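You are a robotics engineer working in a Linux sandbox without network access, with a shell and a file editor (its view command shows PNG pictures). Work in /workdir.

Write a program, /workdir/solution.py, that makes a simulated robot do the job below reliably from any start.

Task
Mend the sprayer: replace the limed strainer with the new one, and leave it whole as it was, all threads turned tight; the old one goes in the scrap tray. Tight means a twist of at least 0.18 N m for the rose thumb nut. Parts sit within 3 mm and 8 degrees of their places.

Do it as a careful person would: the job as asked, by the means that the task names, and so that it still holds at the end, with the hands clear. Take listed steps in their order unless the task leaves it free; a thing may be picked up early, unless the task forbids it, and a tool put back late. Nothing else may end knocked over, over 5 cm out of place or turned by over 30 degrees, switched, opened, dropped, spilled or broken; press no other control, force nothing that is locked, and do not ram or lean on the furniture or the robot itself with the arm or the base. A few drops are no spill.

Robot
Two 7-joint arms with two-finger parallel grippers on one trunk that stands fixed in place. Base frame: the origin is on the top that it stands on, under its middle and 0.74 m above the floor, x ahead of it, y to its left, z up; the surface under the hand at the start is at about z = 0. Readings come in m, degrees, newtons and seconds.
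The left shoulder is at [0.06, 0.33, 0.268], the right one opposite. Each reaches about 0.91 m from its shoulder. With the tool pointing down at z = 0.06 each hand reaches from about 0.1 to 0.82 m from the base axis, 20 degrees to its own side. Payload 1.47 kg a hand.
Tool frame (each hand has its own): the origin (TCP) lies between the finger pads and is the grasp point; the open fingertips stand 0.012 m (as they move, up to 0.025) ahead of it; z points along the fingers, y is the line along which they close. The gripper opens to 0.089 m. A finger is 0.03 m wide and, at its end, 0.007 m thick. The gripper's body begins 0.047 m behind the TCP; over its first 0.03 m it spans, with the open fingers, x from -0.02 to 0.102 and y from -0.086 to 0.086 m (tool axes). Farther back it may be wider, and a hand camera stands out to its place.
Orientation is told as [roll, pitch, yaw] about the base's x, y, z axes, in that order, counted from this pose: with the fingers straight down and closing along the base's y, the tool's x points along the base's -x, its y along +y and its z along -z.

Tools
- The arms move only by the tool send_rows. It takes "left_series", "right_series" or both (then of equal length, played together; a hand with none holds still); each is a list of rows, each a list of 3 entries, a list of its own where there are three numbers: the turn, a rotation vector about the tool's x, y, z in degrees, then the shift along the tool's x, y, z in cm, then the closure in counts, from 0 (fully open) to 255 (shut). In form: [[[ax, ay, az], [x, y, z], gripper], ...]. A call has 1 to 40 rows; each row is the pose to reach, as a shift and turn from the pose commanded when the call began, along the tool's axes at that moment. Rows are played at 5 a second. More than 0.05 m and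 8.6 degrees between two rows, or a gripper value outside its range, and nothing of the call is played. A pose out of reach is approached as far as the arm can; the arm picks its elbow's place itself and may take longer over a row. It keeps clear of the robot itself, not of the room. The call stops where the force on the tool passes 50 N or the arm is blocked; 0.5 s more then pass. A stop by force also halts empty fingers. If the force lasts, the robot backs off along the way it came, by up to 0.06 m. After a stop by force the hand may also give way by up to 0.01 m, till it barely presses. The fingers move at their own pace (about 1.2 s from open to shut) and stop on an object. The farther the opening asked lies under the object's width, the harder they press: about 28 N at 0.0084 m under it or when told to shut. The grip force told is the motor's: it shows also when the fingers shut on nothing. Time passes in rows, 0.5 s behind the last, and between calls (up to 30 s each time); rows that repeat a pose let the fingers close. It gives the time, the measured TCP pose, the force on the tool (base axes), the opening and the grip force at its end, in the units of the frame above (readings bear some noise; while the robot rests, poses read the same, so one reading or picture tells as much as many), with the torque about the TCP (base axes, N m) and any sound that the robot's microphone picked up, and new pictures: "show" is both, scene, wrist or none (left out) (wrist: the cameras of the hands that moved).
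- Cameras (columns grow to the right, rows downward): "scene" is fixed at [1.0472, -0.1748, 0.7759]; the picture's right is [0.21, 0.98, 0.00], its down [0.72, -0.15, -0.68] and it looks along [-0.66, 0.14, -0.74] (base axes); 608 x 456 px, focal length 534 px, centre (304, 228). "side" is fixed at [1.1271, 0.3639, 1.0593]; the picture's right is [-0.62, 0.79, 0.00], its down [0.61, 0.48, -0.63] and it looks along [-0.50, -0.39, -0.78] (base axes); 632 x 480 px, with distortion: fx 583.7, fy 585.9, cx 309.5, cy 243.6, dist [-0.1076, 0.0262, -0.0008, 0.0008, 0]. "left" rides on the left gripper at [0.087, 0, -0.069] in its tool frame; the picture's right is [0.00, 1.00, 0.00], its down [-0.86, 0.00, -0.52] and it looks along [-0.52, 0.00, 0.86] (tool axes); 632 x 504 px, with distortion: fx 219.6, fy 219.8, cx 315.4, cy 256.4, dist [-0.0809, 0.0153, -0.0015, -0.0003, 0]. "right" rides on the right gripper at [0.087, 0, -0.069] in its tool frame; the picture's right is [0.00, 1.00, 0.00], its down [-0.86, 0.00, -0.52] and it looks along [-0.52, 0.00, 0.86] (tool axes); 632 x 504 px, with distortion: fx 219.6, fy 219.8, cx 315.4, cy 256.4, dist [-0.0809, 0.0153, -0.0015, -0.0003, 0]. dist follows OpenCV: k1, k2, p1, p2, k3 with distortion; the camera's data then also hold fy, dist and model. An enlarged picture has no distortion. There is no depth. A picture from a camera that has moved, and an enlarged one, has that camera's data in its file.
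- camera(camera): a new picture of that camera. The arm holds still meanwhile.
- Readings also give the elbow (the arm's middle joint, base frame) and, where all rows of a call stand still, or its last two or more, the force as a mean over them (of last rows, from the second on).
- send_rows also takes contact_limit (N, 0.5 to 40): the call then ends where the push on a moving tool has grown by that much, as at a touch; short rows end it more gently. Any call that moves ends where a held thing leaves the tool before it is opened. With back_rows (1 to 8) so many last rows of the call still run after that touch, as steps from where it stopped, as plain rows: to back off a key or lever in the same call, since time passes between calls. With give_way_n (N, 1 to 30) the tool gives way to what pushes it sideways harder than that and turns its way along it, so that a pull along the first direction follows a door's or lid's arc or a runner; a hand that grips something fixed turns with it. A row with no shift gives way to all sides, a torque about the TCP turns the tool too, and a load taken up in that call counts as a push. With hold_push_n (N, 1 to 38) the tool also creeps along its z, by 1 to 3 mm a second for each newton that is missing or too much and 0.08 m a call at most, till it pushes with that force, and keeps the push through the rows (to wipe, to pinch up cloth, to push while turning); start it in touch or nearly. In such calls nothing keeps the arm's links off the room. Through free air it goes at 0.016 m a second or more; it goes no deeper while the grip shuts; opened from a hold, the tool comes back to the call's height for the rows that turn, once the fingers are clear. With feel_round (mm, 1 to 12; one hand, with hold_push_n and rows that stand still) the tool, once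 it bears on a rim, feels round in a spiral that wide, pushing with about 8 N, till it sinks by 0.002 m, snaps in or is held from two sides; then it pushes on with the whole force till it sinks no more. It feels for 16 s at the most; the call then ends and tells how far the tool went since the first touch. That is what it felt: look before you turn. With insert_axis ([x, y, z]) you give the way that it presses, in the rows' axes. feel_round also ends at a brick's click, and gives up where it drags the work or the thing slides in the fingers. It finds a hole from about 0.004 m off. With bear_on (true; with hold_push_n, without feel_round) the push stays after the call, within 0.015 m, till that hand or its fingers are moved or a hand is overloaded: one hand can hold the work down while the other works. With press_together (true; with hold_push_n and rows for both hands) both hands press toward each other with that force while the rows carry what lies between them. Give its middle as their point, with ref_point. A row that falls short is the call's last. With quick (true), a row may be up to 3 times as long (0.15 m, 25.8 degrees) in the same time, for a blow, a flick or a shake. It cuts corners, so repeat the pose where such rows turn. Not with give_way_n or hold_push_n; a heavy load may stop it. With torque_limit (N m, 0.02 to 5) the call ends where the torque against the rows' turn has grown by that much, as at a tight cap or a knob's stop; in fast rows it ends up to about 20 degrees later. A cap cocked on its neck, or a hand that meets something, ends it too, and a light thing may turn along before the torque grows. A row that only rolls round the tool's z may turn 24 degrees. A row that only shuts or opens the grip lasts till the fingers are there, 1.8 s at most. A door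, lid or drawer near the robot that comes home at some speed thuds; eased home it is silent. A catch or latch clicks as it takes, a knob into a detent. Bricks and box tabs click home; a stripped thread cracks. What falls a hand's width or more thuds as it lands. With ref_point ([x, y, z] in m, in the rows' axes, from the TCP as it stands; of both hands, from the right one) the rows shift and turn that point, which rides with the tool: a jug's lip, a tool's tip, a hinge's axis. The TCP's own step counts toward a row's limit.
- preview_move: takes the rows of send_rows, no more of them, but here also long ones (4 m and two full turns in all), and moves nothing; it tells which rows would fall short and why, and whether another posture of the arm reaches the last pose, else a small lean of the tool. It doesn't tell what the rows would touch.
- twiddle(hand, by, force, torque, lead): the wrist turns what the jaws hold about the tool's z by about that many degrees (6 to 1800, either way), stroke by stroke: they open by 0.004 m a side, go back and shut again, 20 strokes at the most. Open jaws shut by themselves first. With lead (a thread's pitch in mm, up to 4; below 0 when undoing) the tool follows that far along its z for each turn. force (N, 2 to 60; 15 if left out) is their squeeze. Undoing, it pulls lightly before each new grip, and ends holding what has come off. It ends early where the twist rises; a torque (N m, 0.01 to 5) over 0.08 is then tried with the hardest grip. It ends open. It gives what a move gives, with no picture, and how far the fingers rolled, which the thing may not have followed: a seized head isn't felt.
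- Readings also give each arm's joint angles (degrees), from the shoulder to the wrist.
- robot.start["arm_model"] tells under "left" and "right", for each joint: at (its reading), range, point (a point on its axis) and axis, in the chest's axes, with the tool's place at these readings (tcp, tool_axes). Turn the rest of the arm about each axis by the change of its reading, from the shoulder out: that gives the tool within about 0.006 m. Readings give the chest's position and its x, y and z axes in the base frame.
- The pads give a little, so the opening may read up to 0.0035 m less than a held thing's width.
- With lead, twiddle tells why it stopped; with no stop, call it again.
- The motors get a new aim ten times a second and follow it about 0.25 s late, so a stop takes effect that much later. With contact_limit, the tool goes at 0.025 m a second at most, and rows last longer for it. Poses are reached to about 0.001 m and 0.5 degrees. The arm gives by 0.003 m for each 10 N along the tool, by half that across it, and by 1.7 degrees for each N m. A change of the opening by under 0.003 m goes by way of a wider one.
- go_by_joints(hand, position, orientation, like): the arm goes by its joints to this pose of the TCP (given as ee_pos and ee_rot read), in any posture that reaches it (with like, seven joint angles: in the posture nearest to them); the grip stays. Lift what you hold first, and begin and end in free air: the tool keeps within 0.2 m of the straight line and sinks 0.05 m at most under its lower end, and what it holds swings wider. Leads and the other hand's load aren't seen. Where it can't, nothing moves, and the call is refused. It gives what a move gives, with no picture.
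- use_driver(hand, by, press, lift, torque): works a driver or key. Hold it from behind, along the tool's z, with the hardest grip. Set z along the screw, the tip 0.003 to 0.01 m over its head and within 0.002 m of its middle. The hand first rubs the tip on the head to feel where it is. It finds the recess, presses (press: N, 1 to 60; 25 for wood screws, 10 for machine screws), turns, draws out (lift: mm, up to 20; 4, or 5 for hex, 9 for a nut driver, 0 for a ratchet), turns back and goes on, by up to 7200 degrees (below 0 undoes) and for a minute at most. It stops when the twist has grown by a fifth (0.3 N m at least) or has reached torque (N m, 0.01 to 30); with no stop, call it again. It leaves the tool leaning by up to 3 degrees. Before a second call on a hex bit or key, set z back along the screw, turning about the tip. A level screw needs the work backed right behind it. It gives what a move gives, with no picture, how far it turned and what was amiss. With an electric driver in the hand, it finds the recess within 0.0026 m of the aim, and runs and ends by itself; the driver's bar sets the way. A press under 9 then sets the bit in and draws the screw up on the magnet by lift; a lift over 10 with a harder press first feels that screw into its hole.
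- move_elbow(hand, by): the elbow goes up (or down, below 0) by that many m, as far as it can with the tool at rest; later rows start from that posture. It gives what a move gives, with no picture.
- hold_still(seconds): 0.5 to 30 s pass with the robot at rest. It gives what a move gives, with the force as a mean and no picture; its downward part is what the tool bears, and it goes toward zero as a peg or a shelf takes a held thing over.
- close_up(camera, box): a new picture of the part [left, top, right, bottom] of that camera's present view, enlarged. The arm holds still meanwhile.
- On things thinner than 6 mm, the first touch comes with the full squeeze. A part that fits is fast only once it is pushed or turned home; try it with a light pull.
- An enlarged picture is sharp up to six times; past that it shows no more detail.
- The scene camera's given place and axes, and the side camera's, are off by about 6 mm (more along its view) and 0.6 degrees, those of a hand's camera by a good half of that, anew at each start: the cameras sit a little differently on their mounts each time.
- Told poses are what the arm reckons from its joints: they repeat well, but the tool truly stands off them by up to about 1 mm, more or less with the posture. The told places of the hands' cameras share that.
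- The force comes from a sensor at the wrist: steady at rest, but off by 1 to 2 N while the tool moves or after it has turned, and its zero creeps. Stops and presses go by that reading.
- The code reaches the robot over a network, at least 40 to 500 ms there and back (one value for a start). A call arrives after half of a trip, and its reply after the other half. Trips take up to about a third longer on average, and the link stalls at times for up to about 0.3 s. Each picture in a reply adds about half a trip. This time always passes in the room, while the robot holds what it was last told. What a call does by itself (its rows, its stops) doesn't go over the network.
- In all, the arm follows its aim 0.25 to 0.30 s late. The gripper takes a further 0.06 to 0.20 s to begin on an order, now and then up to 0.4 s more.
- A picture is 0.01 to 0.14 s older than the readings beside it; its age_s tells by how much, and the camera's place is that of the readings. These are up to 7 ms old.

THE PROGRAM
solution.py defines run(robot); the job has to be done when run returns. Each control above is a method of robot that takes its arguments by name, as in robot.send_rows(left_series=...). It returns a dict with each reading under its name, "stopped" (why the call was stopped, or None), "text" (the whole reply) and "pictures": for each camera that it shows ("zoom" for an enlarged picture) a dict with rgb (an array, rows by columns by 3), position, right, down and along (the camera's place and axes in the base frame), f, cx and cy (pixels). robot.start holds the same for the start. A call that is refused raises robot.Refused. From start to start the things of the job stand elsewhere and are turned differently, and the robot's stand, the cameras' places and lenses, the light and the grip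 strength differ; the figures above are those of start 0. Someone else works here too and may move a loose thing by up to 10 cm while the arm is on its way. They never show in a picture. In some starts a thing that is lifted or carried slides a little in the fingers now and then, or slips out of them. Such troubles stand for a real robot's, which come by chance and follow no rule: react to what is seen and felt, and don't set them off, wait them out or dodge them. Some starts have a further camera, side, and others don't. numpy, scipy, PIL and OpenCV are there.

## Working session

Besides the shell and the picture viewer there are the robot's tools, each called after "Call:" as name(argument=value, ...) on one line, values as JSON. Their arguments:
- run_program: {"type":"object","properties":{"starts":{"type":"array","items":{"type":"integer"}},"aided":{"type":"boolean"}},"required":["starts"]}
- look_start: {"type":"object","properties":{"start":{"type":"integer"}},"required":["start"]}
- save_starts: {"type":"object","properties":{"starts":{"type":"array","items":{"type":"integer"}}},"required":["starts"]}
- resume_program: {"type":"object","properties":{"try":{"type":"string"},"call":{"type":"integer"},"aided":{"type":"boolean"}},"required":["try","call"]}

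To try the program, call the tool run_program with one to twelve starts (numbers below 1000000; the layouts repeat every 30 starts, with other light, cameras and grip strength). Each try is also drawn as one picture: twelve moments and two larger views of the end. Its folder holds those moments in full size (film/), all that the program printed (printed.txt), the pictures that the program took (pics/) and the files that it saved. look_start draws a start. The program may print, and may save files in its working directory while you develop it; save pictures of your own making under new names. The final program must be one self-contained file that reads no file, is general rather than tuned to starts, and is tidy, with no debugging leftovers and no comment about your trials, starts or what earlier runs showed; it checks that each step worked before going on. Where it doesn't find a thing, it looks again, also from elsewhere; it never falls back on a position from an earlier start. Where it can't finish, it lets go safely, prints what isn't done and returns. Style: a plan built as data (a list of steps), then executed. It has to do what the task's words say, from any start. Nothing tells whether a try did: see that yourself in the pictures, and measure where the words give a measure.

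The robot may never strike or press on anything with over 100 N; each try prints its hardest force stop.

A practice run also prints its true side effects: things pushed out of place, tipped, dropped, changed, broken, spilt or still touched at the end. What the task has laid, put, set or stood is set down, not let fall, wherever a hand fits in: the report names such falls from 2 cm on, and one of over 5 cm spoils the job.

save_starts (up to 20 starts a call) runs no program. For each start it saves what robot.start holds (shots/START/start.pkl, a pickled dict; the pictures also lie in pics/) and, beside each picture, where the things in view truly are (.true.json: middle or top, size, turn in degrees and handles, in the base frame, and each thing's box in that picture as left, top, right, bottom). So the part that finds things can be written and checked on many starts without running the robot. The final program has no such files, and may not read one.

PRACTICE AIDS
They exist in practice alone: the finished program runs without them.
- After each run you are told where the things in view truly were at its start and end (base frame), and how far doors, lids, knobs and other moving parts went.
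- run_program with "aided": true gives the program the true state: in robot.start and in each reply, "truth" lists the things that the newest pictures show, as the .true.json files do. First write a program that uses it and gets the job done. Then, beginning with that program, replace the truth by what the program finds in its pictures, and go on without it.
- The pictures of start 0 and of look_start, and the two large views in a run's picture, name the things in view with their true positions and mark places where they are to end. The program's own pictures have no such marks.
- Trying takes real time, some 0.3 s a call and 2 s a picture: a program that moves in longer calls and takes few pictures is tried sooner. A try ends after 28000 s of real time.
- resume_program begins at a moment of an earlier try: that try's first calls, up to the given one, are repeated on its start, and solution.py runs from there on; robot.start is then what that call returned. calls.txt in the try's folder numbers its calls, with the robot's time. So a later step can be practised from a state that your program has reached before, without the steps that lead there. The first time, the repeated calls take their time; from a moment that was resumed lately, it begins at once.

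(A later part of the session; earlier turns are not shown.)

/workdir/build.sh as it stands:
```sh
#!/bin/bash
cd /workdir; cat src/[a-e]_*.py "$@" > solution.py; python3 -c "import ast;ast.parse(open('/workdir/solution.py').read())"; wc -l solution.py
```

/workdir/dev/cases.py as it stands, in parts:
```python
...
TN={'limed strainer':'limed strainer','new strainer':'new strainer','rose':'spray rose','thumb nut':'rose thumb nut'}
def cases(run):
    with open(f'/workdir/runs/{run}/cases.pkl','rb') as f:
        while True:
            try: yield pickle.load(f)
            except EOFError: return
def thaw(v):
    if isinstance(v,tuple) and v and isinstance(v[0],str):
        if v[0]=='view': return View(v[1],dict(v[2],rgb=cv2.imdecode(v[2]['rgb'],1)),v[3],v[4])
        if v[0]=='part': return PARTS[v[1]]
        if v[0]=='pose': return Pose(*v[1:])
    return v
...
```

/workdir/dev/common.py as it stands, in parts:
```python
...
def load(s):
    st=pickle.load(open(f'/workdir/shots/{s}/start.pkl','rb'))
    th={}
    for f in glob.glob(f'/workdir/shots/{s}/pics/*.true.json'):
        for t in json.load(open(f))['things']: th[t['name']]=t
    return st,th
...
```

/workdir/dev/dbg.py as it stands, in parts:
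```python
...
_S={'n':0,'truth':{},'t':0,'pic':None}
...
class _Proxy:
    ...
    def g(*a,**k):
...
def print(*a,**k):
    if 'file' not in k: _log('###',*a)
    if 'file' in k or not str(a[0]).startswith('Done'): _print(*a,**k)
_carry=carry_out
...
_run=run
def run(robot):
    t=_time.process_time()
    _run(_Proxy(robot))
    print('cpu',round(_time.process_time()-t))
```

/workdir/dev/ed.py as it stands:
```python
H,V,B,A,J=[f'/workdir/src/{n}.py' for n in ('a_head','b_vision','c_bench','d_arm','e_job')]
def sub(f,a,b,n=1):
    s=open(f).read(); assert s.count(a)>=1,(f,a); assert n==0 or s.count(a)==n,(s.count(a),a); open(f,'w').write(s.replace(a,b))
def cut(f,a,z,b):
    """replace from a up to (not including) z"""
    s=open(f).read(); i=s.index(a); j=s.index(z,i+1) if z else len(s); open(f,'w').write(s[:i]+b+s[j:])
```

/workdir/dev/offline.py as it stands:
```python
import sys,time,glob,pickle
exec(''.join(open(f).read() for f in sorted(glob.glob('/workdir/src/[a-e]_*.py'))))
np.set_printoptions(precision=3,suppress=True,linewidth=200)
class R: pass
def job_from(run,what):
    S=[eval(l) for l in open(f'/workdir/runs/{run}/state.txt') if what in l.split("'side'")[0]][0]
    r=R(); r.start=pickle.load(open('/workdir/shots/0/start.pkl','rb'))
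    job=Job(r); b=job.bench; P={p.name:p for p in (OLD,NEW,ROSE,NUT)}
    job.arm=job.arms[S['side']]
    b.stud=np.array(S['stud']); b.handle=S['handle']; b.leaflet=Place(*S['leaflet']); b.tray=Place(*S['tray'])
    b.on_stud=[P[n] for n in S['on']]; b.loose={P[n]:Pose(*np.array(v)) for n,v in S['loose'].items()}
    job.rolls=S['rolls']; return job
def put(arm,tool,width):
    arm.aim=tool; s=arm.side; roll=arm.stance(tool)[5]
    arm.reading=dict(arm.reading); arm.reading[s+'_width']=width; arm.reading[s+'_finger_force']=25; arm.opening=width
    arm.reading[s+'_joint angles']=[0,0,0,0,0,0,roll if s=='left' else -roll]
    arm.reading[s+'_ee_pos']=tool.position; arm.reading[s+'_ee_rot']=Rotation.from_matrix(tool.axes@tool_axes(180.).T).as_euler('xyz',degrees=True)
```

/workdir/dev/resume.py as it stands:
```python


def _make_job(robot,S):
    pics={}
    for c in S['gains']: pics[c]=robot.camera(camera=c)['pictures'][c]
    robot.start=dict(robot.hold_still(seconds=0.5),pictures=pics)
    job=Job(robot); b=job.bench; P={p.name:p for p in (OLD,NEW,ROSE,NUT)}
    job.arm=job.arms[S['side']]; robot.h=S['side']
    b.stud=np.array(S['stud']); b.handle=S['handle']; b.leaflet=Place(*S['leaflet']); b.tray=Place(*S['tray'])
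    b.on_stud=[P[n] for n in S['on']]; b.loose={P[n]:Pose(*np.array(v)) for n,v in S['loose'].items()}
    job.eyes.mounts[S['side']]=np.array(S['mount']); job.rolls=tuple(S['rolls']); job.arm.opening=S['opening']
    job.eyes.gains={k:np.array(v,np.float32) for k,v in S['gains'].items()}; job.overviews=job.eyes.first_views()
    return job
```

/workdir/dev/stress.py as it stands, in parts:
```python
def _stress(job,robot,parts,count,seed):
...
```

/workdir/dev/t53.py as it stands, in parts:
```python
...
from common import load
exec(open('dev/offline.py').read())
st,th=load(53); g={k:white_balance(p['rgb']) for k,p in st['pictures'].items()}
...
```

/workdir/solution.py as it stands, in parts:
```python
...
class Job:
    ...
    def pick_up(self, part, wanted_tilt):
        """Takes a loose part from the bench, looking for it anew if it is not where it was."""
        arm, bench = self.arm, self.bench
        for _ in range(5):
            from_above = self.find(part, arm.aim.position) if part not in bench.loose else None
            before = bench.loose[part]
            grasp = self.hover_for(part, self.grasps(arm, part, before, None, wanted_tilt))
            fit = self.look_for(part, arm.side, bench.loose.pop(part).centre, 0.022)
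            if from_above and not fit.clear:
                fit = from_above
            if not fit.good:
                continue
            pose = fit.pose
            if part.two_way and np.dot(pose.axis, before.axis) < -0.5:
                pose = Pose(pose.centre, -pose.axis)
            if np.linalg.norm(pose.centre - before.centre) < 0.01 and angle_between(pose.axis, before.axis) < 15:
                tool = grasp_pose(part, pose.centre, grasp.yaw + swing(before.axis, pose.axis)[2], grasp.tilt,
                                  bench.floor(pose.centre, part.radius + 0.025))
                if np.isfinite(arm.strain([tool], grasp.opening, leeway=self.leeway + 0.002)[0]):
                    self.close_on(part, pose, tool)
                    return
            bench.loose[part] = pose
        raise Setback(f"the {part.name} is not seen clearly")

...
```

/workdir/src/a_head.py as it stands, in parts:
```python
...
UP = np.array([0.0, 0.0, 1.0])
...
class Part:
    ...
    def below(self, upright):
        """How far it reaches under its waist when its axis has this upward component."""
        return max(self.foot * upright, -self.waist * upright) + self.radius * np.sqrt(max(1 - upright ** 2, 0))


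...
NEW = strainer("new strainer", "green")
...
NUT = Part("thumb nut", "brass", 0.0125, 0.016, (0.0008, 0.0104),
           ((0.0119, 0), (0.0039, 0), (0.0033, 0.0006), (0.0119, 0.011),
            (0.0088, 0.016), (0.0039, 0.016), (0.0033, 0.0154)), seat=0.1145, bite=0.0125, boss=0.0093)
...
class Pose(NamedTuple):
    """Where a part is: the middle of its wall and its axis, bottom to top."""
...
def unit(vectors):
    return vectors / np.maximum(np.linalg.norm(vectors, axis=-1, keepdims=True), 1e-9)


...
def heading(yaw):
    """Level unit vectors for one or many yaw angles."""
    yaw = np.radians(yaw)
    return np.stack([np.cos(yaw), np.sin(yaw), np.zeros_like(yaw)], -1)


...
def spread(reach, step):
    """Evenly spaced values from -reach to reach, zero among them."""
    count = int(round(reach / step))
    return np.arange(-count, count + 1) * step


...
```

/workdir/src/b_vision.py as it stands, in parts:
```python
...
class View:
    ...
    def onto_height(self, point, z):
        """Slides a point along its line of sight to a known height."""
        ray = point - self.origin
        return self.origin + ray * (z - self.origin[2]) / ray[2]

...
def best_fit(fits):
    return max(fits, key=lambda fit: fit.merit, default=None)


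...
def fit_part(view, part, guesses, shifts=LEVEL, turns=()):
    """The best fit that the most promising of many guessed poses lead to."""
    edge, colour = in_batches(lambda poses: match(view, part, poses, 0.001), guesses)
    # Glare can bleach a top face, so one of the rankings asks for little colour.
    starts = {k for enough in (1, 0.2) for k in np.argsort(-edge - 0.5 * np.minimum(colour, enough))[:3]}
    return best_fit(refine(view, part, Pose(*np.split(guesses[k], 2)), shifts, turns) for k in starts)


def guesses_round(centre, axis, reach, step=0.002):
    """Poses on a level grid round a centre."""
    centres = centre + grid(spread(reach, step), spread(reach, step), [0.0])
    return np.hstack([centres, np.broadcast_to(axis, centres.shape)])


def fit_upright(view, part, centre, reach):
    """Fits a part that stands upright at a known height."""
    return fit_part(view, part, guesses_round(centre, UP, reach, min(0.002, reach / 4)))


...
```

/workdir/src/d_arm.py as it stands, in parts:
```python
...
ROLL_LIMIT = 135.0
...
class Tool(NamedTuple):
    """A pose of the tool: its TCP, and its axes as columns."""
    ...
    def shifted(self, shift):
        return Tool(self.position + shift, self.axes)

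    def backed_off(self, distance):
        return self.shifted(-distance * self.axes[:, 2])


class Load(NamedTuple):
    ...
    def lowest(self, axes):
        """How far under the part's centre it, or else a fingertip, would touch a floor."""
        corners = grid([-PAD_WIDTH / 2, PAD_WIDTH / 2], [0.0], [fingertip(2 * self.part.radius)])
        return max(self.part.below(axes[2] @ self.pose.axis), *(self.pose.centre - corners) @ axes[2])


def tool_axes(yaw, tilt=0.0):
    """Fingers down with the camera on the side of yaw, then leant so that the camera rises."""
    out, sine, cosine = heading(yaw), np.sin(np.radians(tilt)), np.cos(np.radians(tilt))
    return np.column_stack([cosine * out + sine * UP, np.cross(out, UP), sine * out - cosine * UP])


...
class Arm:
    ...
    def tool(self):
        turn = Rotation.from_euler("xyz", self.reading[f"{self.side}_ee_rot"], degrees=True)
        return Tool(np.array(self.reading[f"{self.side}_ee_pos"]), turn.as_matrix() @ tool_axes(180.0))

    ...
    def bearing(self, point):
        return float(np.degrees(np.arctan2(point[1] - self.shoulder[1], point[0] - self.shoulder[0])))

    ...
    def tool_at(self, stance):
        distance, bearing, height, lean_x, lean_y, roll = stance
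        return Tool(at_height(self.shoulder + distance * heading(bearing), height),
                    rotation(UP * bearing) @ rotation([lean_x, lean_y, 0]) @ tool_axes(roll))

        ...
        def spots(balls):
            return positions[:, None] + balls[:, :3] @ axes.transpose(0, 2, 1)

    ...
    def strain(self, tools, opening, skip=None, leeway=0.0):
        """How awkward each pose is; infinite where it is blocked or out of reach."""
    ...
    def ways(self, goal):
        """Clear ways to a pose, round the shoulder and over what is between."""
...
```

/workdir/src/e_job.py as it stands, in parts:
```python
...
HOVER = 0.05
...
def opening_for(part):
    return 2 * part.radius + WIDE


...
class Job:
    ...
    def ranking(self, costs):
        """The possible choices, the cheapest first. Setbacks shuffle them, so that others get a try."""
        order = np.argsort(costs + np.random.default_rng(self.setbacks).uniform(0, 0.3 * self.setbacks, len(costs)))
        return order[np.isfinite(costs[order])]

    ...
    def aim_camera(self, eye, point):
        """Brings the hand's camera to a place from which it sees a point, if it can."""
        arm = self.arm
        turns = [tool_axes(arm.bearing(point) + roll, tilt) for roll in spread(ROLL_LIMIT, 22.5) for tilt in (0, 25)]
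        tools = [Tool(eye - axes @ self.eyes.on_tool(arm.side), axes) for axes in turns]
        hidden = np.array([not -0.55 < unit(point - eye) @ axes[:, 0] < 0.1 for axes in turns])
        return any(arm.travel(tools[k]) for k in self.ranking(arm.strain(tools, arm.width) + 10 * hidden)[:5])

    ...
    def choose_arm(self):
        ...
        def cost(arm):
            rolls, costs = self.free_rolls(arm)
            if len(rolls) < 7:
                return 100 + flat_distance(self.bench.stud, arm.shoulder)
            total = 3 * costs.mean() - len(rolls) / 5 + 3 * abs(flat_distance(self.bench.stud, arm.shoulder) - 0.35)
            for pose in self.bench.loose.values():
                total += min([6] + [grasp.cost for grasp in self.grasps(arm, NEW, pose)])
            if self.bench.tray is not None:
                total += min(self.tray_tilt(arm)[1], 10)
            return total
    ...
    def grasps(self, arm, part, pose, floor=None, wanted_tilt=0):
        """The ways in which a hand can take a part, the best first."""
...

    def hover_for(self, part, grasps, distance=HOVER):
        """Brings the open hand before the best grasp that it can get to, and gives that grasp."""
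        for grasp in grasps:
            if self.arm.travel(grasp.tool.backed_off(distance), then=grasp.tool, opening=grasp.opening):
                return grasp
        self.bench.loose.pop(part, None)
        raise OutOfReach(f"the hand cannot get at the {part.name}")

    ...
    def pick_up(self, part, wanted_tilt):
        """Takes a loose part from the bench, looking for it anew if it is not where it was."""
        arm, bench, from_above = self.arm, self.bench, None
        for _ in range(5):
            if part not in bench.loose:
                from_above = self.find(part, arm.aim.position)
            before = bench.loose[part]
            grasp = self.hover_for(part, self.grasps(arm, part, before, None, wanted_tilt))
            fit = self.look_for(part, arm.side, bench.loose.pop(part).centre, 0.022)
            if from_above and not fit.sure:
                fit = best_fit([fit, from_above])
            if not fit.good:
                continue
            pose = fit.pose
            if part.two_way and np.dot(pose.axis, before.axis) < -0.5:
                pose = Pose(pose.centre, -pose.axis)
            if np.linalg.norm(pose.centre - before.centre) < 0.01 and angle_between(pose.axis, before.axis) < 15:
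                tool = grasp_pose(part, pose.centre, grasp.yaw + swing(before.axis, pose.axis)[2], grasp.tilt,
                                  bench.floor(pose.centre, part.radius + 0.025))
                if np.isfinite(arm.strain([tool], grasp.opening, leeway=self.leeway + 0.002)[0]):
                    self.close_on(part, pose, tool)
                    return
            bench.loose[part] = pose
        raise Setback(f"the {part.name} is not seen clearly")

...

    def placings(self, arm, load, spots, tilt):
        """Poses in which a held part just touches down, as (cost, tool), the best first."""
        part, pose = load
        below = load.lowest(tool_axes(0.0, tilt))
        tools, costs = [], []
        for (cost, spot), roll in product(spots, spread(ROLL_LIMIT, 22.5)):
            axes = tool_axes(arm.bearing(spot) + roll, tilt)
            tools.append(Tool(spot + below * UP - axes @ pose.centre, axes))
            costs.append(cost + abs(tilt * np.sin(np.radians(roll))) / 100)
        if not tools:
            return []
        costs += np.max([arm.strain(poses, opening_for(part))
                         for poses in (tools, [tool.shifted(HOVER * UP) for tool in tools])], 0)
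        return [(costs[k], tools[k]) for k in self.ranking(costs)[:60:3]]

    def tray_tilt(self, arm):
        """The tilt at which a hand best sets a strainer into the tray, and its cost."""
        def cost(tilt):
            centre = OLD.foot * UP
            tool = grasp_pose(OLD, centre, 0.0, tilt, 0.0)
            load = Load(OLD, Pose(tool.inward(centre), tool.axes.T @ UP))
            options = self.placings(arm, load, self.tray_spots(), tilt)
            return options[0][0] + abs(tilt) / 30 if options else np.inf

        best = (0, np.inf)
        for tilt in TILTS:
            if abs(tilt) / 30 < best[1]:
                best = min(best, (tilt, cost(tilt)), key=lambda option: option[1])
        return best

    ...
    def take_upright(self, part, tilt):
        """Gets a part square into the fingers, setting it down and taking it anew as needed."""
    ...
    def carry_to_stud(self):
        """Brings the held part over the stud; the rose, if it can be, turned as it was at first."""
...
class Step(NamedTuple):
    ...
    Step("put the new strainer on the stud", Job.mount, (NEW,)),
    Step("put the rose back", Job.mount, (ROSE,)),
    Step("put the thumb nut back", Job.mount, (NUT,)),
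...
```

```bash
cd /workdir && sed -i 's/not -0.55 < unit(point - eye) @ axes\[:, 0\] < 0.1 for/not -0.6 < unit(point - eye) @ axes[:, 0] < 0.15 for/' src/e_job.py && cat > dev/t_up.py <<'E'
import sys; k=int(sys.argv[1]); sys.argv=['x']; __name__='m'
exec(open('dev/cases.py').read())
import collections
M=collections.defaultdict(list)
for f in sorted(glob.glob('runs/02*/cases.pkl'))[k::2]:
    run=f.split('/')[1]
    for c in cases(run):
        if c['f']!='fit_resting' or c['args'][1][1] not in('rose','thumb nut') or run=='024_start124': continue
        tr=c['truth'].get(TN[c['args'][1][1]])
        o=np.array(c['args'][0][2]['position']); ray=unit(c['args'][2]-o)
        if np.linalg.norm(np.cross(ray,tr[0]-o))>.02 or abs(c['args'][4]+.012-tr[0][2])>.015: continue
        v,part,near,reach,floor=[thaw(x) for x in c['args']]
        u=fit_upright(v,part,v.onto_height(near,floor+part.foot),reach)
        d=fit_part(v,part,guesses_round(v.onto_height(near,floor+part.below(-1)),-UP,reach,reach/8))
        M[part.name,v.camera in('left','right'),round(tr[1]/90)].append((round(u.merit-d.merit,2),round(max(u.edge,d.edge),2)))
for key,x in sorted(M.items()): x.sort(); print(key,len(x),x[:4],x[-3:])
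E
(OMP_NUM_THREADS=1 python3 dev/t_up.py 0 > /tmp/u0 & OMP_NUM_THREADS=1 python3 dev/t_up.py 1 > /tmp/u1; wait); cat /tmp/u0 /tmp/u1; python3 - <<'E'
import pickle
for c in pickle.load(open('/tmp/lying.pkl','rb'))[1]:
    if c['run'][:3]=='020' and c['n'] in(2,155) and c['f']=='fit_resting': print(c['run'],c['n'],c['args'][4])
E
```

```text
('rose', False, 0) 2 [(0.02, 0.39), (0.09, 0.48)] [(0.02, 0.39), (0.09, 0.48)]
('rose', True, 0) 55 [(0.07, 0.39), (0.08, 0.41), (0.08, 0.44), (0.09, 0.33)] [(0.2, 0.51), (0.2, 0.52), (0.21, 0.39)]
('thumb nut', False, 0) 2 [(0.18, 0.4), (0.23, 0.46)] [(0.18, 0.4), (0.23, 0.46)]
('thumb nut', False, 2) 2 [(-0.04, 0.41), (-0.0, 0.44)] [(-0.04, 0.41), (-0.0, 0.44)]
('thumb nut', True, 0) 59 [(0.11, 0.22), (0.18, 0.46), (0.18, 0.46), (0.19, 0.46)] [(0.31, 0.52), (0.32, 0.52), (0.32, 0.57)]
('thumb nut', True, 1) 3 [(0.03, 0.16), (0.06, 0.18), (0.06, 0.19)] [(0.03, 0.16), (0.06, 0.18), (0.06, 0.19)]
('thumb nut', True, 2) 7 [(-0.22, 0.44), (-0.21, 0.42), (-0.19, 0.45), (-0.19, 0.45)] [(-0.03, 0.31), (-0.02, 0.45), (-0.01, 0.45)]
('rose', False, 0) 4 [(0.0, 0.4), (0.02, 0.44), (0.03, 0.42), (0.08, 0.41)] [(0.02, 0.44), (0.03, 0.42), (0.08, 0.41)]
('rose', True, 0) 56 [(0.07, 0.42), (0.08, 0.3), (0.09, 0.42), (0.09, 0.42)] [(0.21, 0.43), (0.24, 0.38), (0.26, 0.39)]
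('thumb nut', False, 0) 2 [(0.22, 0.45), (0.24, 0.48)] [(0.22, 0.45), (0.24, 0.48)]
('thumb nut', True, 0) 59 [(0.19, 0.44), (0.19, 0.44), (0.19, 0.48), (0.2, 0.46)] [(0.33, 0.55), (0.34, 0.5), (0.34, 0.53)]
('thumb nut', True, 1) 2 [(0.06, 0.17), (0.06, 0.2)] [(0.06, 0.17), (0.06, 0.2)]
('thumb nut', True, 2) 8 [(-0.23, 0.42), (-0.21, 0.46), (-0.2, 0.42), (-0.06, 0.33)] [(0.02, 0.43), (0.05, 0.39), (0.11, 0.44)]
020_start43 2 0.081
020_start49 155 0.0
020_start49 155 0.081
```

```bash
cd /workdir && python3 - <<'E'
exec(open('dev/ed.py').read())
sub(J,'''            if from_above and not fit.sure:
                fit = best_fit([fit, from_above])
''','''            if from_above and not fit.clear:
                fit = from_above
''')
S=[l for l in open('runs/027_start53/state.txt') if 'put the rose back' in l][0].strip()
open('/tmp/r53.py','w').write(f'''
def run(robot):
    robot=_Proxy(robot); S={S}
    S['loose'].pop('thumb nut'); S['opening']=opening_for(NUT)
    job=_make_job(robot,S); tr=(Setback,robot.Refused)
    def get(job):
        job.take_upright(NUT,0); job.carry_to_stud()
    print('first',_carry(Step('get',get),job,tr),_S['t'])
    _stress(job,robot,[NUT],12,5)
''')
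E
./build.sh dev/dbg.py dev/resume.py dev/stress.py /tmp/r53.py
```

```text
2080 solution.py
```

Call:
resume_program(try="runs/026_start53", call=274, aided=true)

```text
start 53: the program ran to its end; ended at 1979 s after 1119 calls; force stops 0; side effects: none; picture: runs/029_start53/film.png
truly, at the start (base frame, m): new strainer middle [0.219, 0.063, 0.011], turned 4.0 degrees; spray rose middle [0.25, -0.1, 0.092], turned -180.0 degrees; rose thumb nut middle [0.25, -0.1, 0.116], turned -180.0 degrees; gun scrap top [0.227, -0.394, 0.004], turned -65.0 degrees; scrap tray middle [0.227, -0.394, 0.014], turned -65.0 degrees; leaflet middle [0.522, -0.203, 0.133], turned -80.0 degrees
truly, at the end (base frame, m): spray rose middle [0.25, -0.1, 0.092], turned -180.0 degrees; rose thumb nut middle [0.056, 0.027, 0.013], turned 64.0 degrees; limed strainer middle [0.226, -0.391, 0.015], turned 79.0 degrees; gun scrap top [0.228, -0.394, 0.004], turned -65.0 degrees
Setback while trying to get: the thumb nut will not sit square in the fingers.
Setback while trying to get: the thumb nut will not sit square in the fingers.
Setback while trying to get: the thumb nut left the fingers.
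Setback while trying to get: the thumb nut will not sit square in the fingers.
Setback while trying to get: the thumb nut left the fingers.
first True 1177.9
!! 622 heard: thud
Setback while trying to recover: the hand cannot get at the thumb nut.
DROP 0 call 623 thumb nut -> [0.113 0.041 0.013] tilt 0 ok 72 s
!! 688 heard: thud
!! 768 heard: thud
Setback while trying to recover: the thumb nut left the fingers.
DROP 1 call 689 thumb nut -> [-0.105 -0.085  0.008] tilt 180 ok 125 s
!! 796 heard: thud
Setback while trying to recover: the hand cannot get at the thumb nut.
DROP 2 call 797 thumb nut -> [-0.016  0.048  0.013] tilt 0 ok 66 s
DROP 3 call 859 thumb nut -> [-0.012 -0.021  0.116] tilt 0 ok 38 s
!! 887 heard: thud
DROP 4 call 888 thumb nut -> [-0.03   0.094  0.008] tilt 0 ok 26 s
Setback while trying to recover: the hand cannot get at the thumb nut.
Setback while trying to recover: the hand cannot get at the thumb nut.
Setback while trying to recover: the hand cannot get at the thumb nut.
Setback while trying to recover: the hand cannot get at the thumb nut.
Setback while trying to recover: the hand cannot get at the thumb nut.
Setback while trying to recover: the hand cannot get at the thumb nut.
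Setback while trying to recover: the hand cannot get at the thumb nut.
Setback while trying to recover: the hand cannot get at the thumb nut.
DROP 5 call 917 thumb nut -> [-0.127 -0.194  0.013] tilt 90 FAILED 438 s
```

```bash
cd /workdir && W=150 ./lg 029_start53 0 170 | grep "TRUTH\|hover_for\|inspect_load\|###\|fit_resting right" | sed -e 's/rose thumb nut/N/;s/thumb nut/n/;s/ [0-9.]*s$//' | head -70
```

```text
[1 0] TRUTH {new strainer: ([.251 -.1 .092] 0 -3.0) spray rose: ([.25 -.1 .092] 0 -180.0) N: ([.181 -.099 .013] 90 134.0) limed strainer:
[14 415.5] fit_resting right n -> Fit([ .1775 -.1023 .0144] [-.72 -.7 .03] e=.38 c=.80)
[18 420.9] fit_resting right n -> Fit([ .1771 -.1032 .0125] [-.71 -.7 -0. ] e=.47 c=.97)
[21 428.0] hover_for n -> (6.5819 44.7837 0 .032 )
[23 429.2] fit_resting right n -> Fit([ .1788 -.1001 .0125] [-.73 -.68 -0. ] e=.45 c=.91)
[25 435.5] hover_for n -> (17.0148 163.2052 -15 .043 )
[27 436.7] fit_resting right n -> Fit([ .1781 -.1016 .0125] [-.72 -.7 -0. ] e=.40 c=.72)
[30 444.6] TRUTH {N: ([.178 -.102 .013] 89 164.0)}
[31 446.5] TRUTH {N: ([.179 -.101 .04] 89 164.0)}
[33 447.7] inspect_load -> False ([ .0069 -0. .0237] [ .4825 -.8661 -.1305])
[38 454.7] TRUTH {N: ([.25 .02 .058] 89 174.0)}
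[40 455.9] inspect_load -> False ([ .0069 -0. .0237] [ .4825 -.8661 -.1305])
[41 458.7] TRUTH {N: ([.25 .02 .024] 89 174.0)}
[42 461.0] TRUTH {N: ([.25 .02 .013] 89 174.0)}
[44 462.2] inspect_load -> False ([ .0069 -0. .0237] [ .4825 -.8661 -.1305])
[45 464.3] TRUTH {N: ([.269 .018 .013] 90 -6.0)}
[48 470.7] hover_for n -> (5.2981 54.011 0 .043 )
[50 471.9] fit_resting right n -> Fit([.2684 .0169 .0125] [-.09 -1. -0. ] e=.44 c=.95)
[52 474.4] hover_for n -> (5.0827 84.5739 0 .043 )
[54 475.6] fit_resting right n -> Fit([.2683 .0162 .0125] [-.1 -1. -0. ] e=.45 c=.98)
[57 481.9] TRUTH {N: ([.268 .018 .013] 90 -5.0)}
[58 483.8] TRUTH {N: ([.268 .018 .041] 90 -6.0)}
[59 485.0] TRUTH {N: ([.268 .018 .04] 90 -5.0)}
[60 485.0] inspect_load -> True ([ .0002 -.0006 .018 ] [-1. 0. .0035])
[65 488.6] TRUTH {N: ([.251 .022 .058] 90 -6.0)}
[67 489.8] inspect_load -> True ([ .0002 -.0006 .0179] [-1. -0. .0035])
[68 492.3] TRUTH {N: ([.251 .022 .024] 90 -6.0)}
[69 494.7] TRUTH {N: ([.251 .022 .013] 90 -6.0)}
[71 495.9] inspect_load -> True ([ .0002 -.0007 .018 ] [-1. -0. .0035])
[72 497.7] TRUTH {N: ([.248 .022 .013] 90 -6.0)}
[75 500.1] hover_for n -> (5.0003 83.8997 0 .043 )
[77 501.3] fit_resting right n -> Fit([.2475 .0201 .0125] [-.1 -.99 -0. ] e=.45 c=.96)
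[80 507.5] TRUTH {N: ([.248 .022 .012] 90 -6.0)}
[81 509.4] TRUTH {N: ([.248 .023 .04] 90 -6.0)}
[82 510.6] TRUTH {N: ([.248 .023 .041] 90 -6.0)}
[83 510.6] inspect_load -> True ([ .0001 -.0005 .0182] [-1. -0. .0018])
[88 514.0] TRUTH {N: ([.251 .021 .057] 90 -6.0)}
[89 515.2] TRUTH {N: ([.251 .022 .058] 90 -6.0)}
[90 515.2] inspect_load -> True ([ .0001 -.0006 .0183] [-1. -0. .0018])
[91 517.8] TRUTH {N: ([.251 .022 .025] 90 -6.0)}
[92 520.1] TRUTH {N: ([.251 .023 .012] 90 -6.0)}
[93 521.4] TRUTH {N: ([.251 .022 .012] 90 -6.0)}
[94 521.4] inspect_load -> True ([ .0001 -.0006 .0184] [-1. -0. .0018])
[98 525.5] hover_for n -> (5.0007 84.3998 0 .043 )
[100 526.7] fit_resting right n -> Fit([.2503 .0207 .0125] [-.11 -.99 -0. ] e=.45 c=.96)
[103 533.0] TRUTH {N: ([.25 .022 .012] 90 -6.0)}
[104 534.8] TRUTH {N: ([.25 .023 .04] 90 -6.0)}
[105 536.0] TRUTH {N: ([.25 .022 .04] 90 -6.0)}
[106 536.0] inspect_load -> True ([-.0002 -.0007 .0175] [-1. -0. .0018])
[107 536.0] TRUTH {N: ([.25 .023 .04] 90 -6.0)}
[108 536.0] TRUTH {N: ([.25 .022 .04] 90 -6.0)}
[111 539.4] TRUTH {N: ([.251 .022 .058] 90 -6.0)}
[112 540.6] TRUTH {N: ([.251 .022 .057] 90 -6.0)}
[113 540.6] inspect_load -> True ([-.0002 -.0006 .0175] [-1. -0. .0018])
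[114 543.2] TRUTH {N: ([.251 .022 .024] 90 -6.0)}
[115 545.5] TRUTH {N: ([.251 .022 .012] 90 -6.0)}
[117 546.7] inspect_load -> True ([-.0002 -.0006 .0176] [-1. -0. .0018])
[121 551.0] hover_for n -> (5.0004 83.8998 0 .043 )
[123 552.4] fit_resting right n -> Fit([.2501 .0205 .0125] [-.11 -.99 -0. ] e=.45 c=.97)
[126 558.6] TRUTH {N: ([.25 .022 .012] 90 -6.0)}
[127 560.4] TRUTH {N: ([.25 .021 .04] 90 -6.0)}
[129 561.6] inspect_load -> True ([-.0026 -.0007 .0198] [-1. -0. -.0053])
[134 565.2] TRUTH {N: ([.251 .024 .059] 90 -6.0)}
[135 566.5] TRUTH {N: ([.251 .023 .059] 90 -6.0)}
[136 566.5] inspect_load -> True ([-.0026 -.0007 .0198] [-1. -0. -.0053])
[137 569.0] TRUTH {N: ([.251 .023 .026] 90 -6.0)}
[138 571.6] TRUTH {N: ([.252 .023 .012] 90 -6.0)}
[140 572.8] inspect_load -> True ([-.0026 -.0006 .0198] [-1. -0. -.0053])
[144 577.0] hover_for n -> (5.0002 83.8984 0 .043 )
[146 578.2] fit_resting right n -> Fit([.2509 .0217 .0125] [-.1 -.99 -0. ] e=.45 c=.95)
```

```bash
cd /workdir && python3 - <<'E'
exec(open('dev/ed.py').read())
sub(J,'''                total += min([6] + [grasp.cost for grasp in self.grasps(arm, NEW, pose)])
''','''                total += min(self.taking_cost(arm, NEW, pose), 6)
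''')
sub(J,'''    def hover_for(''','''    def taking_cost(self, arm, part, pose):
        return min([30] + [grasp.cost for grasp in self.grasps(arm, part, pose)])

    def hover_for(''')
cut(J,'''    def placings(''','''    def tray_tilt(''','''    def placings(self, arm, load, spots, tilt):
        """Poses in which a held part just touches down, as (cost, tool), the best first.

        A part that will not stand upright is best left so that it can well be taken anew.
        """
        part, pose = load
        below, upward = load.lowest(tool_axes(0.0, tilt)), tool_axes(0.0, tilt)[2] @ pose.axis
        stands = (abs(upward) if part.two_way else upward) > 0.9
        tools, costs = [], []
        for (cost, spot), roll in product(spots if stands else spots[::3], spread(ROLL_LIMIT, 22.5)):
            axes = tool_axes(arm.bearing(spot) + roll, tilt)
            if not stands:
                cost += self.taking_cost(arm, part, Pose(spot + below * UP, axes @ pose.axis))
            tools.append(Tool(spot + below * UP - axes @ pose.centre, axes))
            costs.append(cost + abs(tilt * np.sin(np.radians(roll))) / 100)
        if not tools:
            return []
        costs += np.max([arm.strain(poses, opening_for(part))
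                         for poses in (tools, [tool.shifted(HOVER * UP) for tool in tools])], 0)
        return [(costs[k], tools[k]) for k in self.ranking(costs)[:60:3]]

''')
E
W=170 ./lg 029_start53 917 1010 | grep "TRUTH\|hover_for\|inspect_load\|###\|fit_resting\|preview" | sed -e 's/rose thumb nut/N/;s/thumb nut/n/;s/ [0-9.]*s$//' | head -30
python3 - <<'E'
exec(open('dev/offline.py').read())
j=job_from('027_start53','put the rose back'); arm=j.arm; j.bench.loose.pop(NUT)
put(arm,arm.tool_at((.4,60,.25,0,0,0)),.043)
pose=Pose(np.array([.056,.027,.0125]),heading(154.)); 
for sg in (1,-1):
  pose=Pose(pose.centre,sg*heading(154.)); j.bench.loose[NUT]=pose
  for j.setbacks in (0,2,4,5):
    t=time.time(); G=j.grasps(arm,NUT,pose); print(sg,j.setbacks,len(G),[(round(g.cost,1),round(g.yaw),g.tilt,next(arm.ways(g.tool.backed_off(HOVER)),None) is not None) for g in G[:5]],round(time.time()-t,2))
E
```

```text
[917 1535.6] TRUTH {N: ([.056 .027 .013] 90 64.0)}
[922 1535.6] fit_resting right n -> Fit([.0592 .0235 .0125] [-.91 .42 -0. ] e=.46 c=.91)
[927 1549.9] fit_resting right n -> Fit([.0456 .0272 .0125] [ .46 .89 -0. ] e=.27 c=.37)
[931 1557.5] fit_resting right n -> Fit([.0316 .003 .0108] [-.02 .9 -.44] e=.25 c=.03)
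[936 1564.8] fit_resting right n -> Fit([.0524 .0276 .0125] [-.9 .44 -0. ] e=.41 c=.97)
[936 1564.8] ### Setback while trying to recover: the hand cannot get at the n.
[944 1576.2] fit_resting side n -> Fit([ .2598 -.2342 .0185] [-.53 -.85 -0. ] e=.16 c=.72)
[945 1576.2] fit_resting scene n -> Fit([.0521 .0239 .0125] [-.9 .44 -0. ] e=.32 c=.55)
[946 1576.2] fit_resting scene n -> Fit([ .214 -.3105 .0382] [-.32 .72 -.61] e=.31 c=.03)
[947 1576.2] fit_resting side n -> Fit([.2925 .0687 .0125] [ 1. 0. -0.] e=.17 c=.28)
[947 1576.2] fit_resting side n -> Fit([ .2396 -.1096 .1205] [ .9 -.43 -0. ] e=.16 c=.26)
[947 1576.2] fit_resting side n -> Fit([ .2729 -.0131 .0616] [-.98 -.02 .18] e=.20 c=.30)
[952 1607.6] fit_resting right n -> Fit([.0527 .0282 .0125] [-.89 .45 -0. ] e=.32 c=.61)
[956 1616.4] fit_resting right n -> Fit([.0256 .0045 .0215] [-.02 .89 -.46] e=.28 c=.03)
[960 1622.3] fit_resting right n -> Fit([.0527 .0268 .0125] [-.9 .43 -0. ] e=.40 c=.98)
[960 1622.3] ### Setback while trying to recover: the hand cannot get at the n.
[968 1634.7] fit_resting side n -> Fit([ .2598 -.234 .0185] [-.51 -.86 -0. ] e=.16 c=.72)
[969 1634.7] fit_resting scene n -> Fit([.0521 .024 .0125] [-.9 .44 -0. ] e=.32 c=.54)
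[970 1634.7] fit_resting scene n -> Fit([ .2141 -.3104 .0385] [-.32 .72 -.62] e=.31 c=.03)
[971 1634.7] fit_resting side n -> Fit([.2926 .069 .0125] [ 1. 0. -0.] e=.17 c=.27)
[971 1634.7] fit_resting side n -> Fit([ .2398 -.1095 .1205] [ .91 -.41 -0. ] e=.16 c=.25)
[971 1634.7] fit_resting side n -> Fit([ .2496 -.0632 .0935] [ .9 -.44 -0. ] e=.17 c=.25)
[972 1634.7] fit_resting side n -> Fit([.1962 .7553 .0125] [ .99 -.11 -0. ] e=.15 c=.03)
[976 1665.9] fit_resting right n -> Fit([.0526 .028 .0125] [-.89 .45 -0. ] e=.33 c=.61)
[980 1675.6] fit_resting right n -> Fit([.0179 .0201 .019 ] [-0. -.94 .34] e=.28 c=.03)
[985 1682.5] fit_resting right n -> Fit([.0523 .0268 .0125] [-.9 .44 -0. ] e=.40 c=.97)
[985 1682.5] ### Setback while trying to recover: the hand cannot get at the n.
[993 1695.2] fit_resting side n -> Fit([ .2599 -.2339 .0185] [-.53 -.85 -0. ] e=.17 c=.72)
[994 1695.2] fit_resting scene n -> Fit([.0521 .0239 .0125] [-.9 .44 -0. ] e=.32 c=.55)
[995 1695.2] fit_resting scene n -> Fit([ .2506 -.3311 .0185] [ .9 .44 -0. ] e=.26 c=.03)
1 0 0 [] 0.08
1 2 0 [] 0.08
1 4 0 [] 0.08
1 5 2 [(np.float64(19.0), 214, 60, True), (np.float64(18.8), 214, 52, True)] 0.1
-1 0 0 [] 0.08
-1 2 0 [] 0.08
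-1 4 0 [] 0.08
-1 5 2 [(np.float64(18.8), 214, 52, True), (np.float64(19.0), 214, 60, True)] 0.1
```

```bash
cd /workdir; ls; cat build.sh; wc -l src/*.py; cat /tmp/r53.py; cat dev/resume.py; cat dev/stress.py
```

```text
build.sh
dev
lg
mont.py
pics
runs
shots
solution.py
src
start0
#!/bin/bash
cd /workdir; cat src/[a-e]_*.py "$@" > solution.py; python3 -c "import ast;ast.parse(open('/workdir/solution.py').read())"; wc -l solution.py
  219 src/a_head.py
  422 src/b_vision.py
  101 src/c_bench.py
  380 src/d_arm.py
  832 src/e_job.py
 1954 total

def run(robot):
    robot=_Proxy(robot); S={'n': 217, 'what': 'put the rose back', 'side': 'right', 'stud': [0.25014441593913506, -0.10009128480074898, 0.0], 'handle': -90.0, 'leaflet': [0.4231000000000006, -0.22549999999999937, 280.0], 'tray': [0.23125000000000048, -0.3919999999999995, 114.0], 'on': ['new strainer', 'rose'], 'loose': {'thumb nut': [[0.31043344063960165, 0.03983954598206728, 0.010399999999999993], [0.0, 0.0, 1.0]], 'limed strainer': [[0.22722185449574284, -0.39145824922845107, 0.015], [0.0, 0.0, 1.0]]}, 'mount': [0.00013151773388963225, -0.0005198376865964693, 0.0005628346261774692, 0.5933546662179044, -0.3693035437943262, -0.22667492471096198], 'rolls': [-135, 135], 'opening': 0.075, 'gains': {'scene': [1.0432900190353394, 1.0140844583511353, 0.9474747776985168], 'right': [0.9962121248245239, 0.9971750974655151, 1.0018116235733032], 'left': [1.021052598953247, 1.0, 0.9748427867889404], 'side': [1.013071894645691, 0.9981583952903748, 0.9935065507888794]}}
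    S['loose'].pop('thumb nut'); S['opening']=opening_for(NUT)
    job=_make_job(robot,S); tr=(Setback,robot.Refused)
    def get(job):
        job.take_upright(NUT,0); job.carry_to_stud()
    print('first',_carry(Step('get',get),job,tr),_S['t'])
    _stress(job,robot,[NUT],12,5)


def _make_job(robot,S):
    pics={}
    for c in S['gains']: pics[c]=robot.camera(camera=c)['pictures'][c]
    robot.start=dict(robot.hold_still(seconds=0.5),pictures=pics)
    job=Job(robot); b=job.bench; P={p.name:p for p in (OLD,NEW,ROSE,NUT)}
    job.arm=job.arms[S['side']]; robot.h=S['side']
    b.stud=np.array(S['stud']); b.handle=S['handle']; b.leaflet=Place(*S['leaflet']); b.tray=Place(*S['tray'])
    b.on_stud=[P[n] for n in S['on']]; b.loose={P[n]:Pose(*np.array(v)) for n,v in S['loose'].items()}
    job.eyes.mounts[S['side']]=np.array(S['mount']); job.rolls=tuple(S['rolls']); job.arm.opening=S['opening']
    job.eyes.gains={k:np.array(v,np.float32) for k,v in S['gains'].items()}; job.overviews=job.eyes.first_views()
    return job

def _stress(job,robot,parts,count,seed):
    rng=np.random.default_rng(seed); arm=job.arm; tr=(Setback,robot.Refused); parts=list(parts)
    for k in range(count):
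        if not parts: break
        part=parts[(k//3)%len(parts)]
        if arm.load and arm.load.part is not part: _carry(Step('aside',Job.lay_aside,(arm.load.part,)),job,tr)
        def get(job):
            job.take_upright(part,0); job.carry_to_stud()
        if not _carry(Step('get',get),job,tr): print('LOST',part.name); parts.remove(part); continue
        way=heading(rng.uniform(0,360)); d=rng.uniform(0.02,0.1)
        tools=arm.line(arm.aim.shifted(way*d),0.018)
        try:
            arm.follow(tools); arm.release(2*part.radius+0.006); arm.settle()
        except Setback as e: print('drop',e)
        t,n=_S['t'],_S['n']; robot.camera(camera='scene')
        name={'rose':'spray rose','thumb nut':'rose thumb nut'}.get(part.name,part.name)
        tru=_S['truth'].get(name)
        ok=_carry(Step('recover',get),job,tr)
        print('DROP',k,'call',n,part.name,'->',seen_from(Place(*job.bench.stud[:2],job.bench.handle),tru[0]).round(3),'tilt',tru[1],'ok' if ok else 'FAILED',round(_S['t']-t),'s')
        if not ok:
            parts.remove(part); _carry(Step('go',Job.let_go),job,tr); _carry(Step('w',Job.withdraw),job,tr)
```

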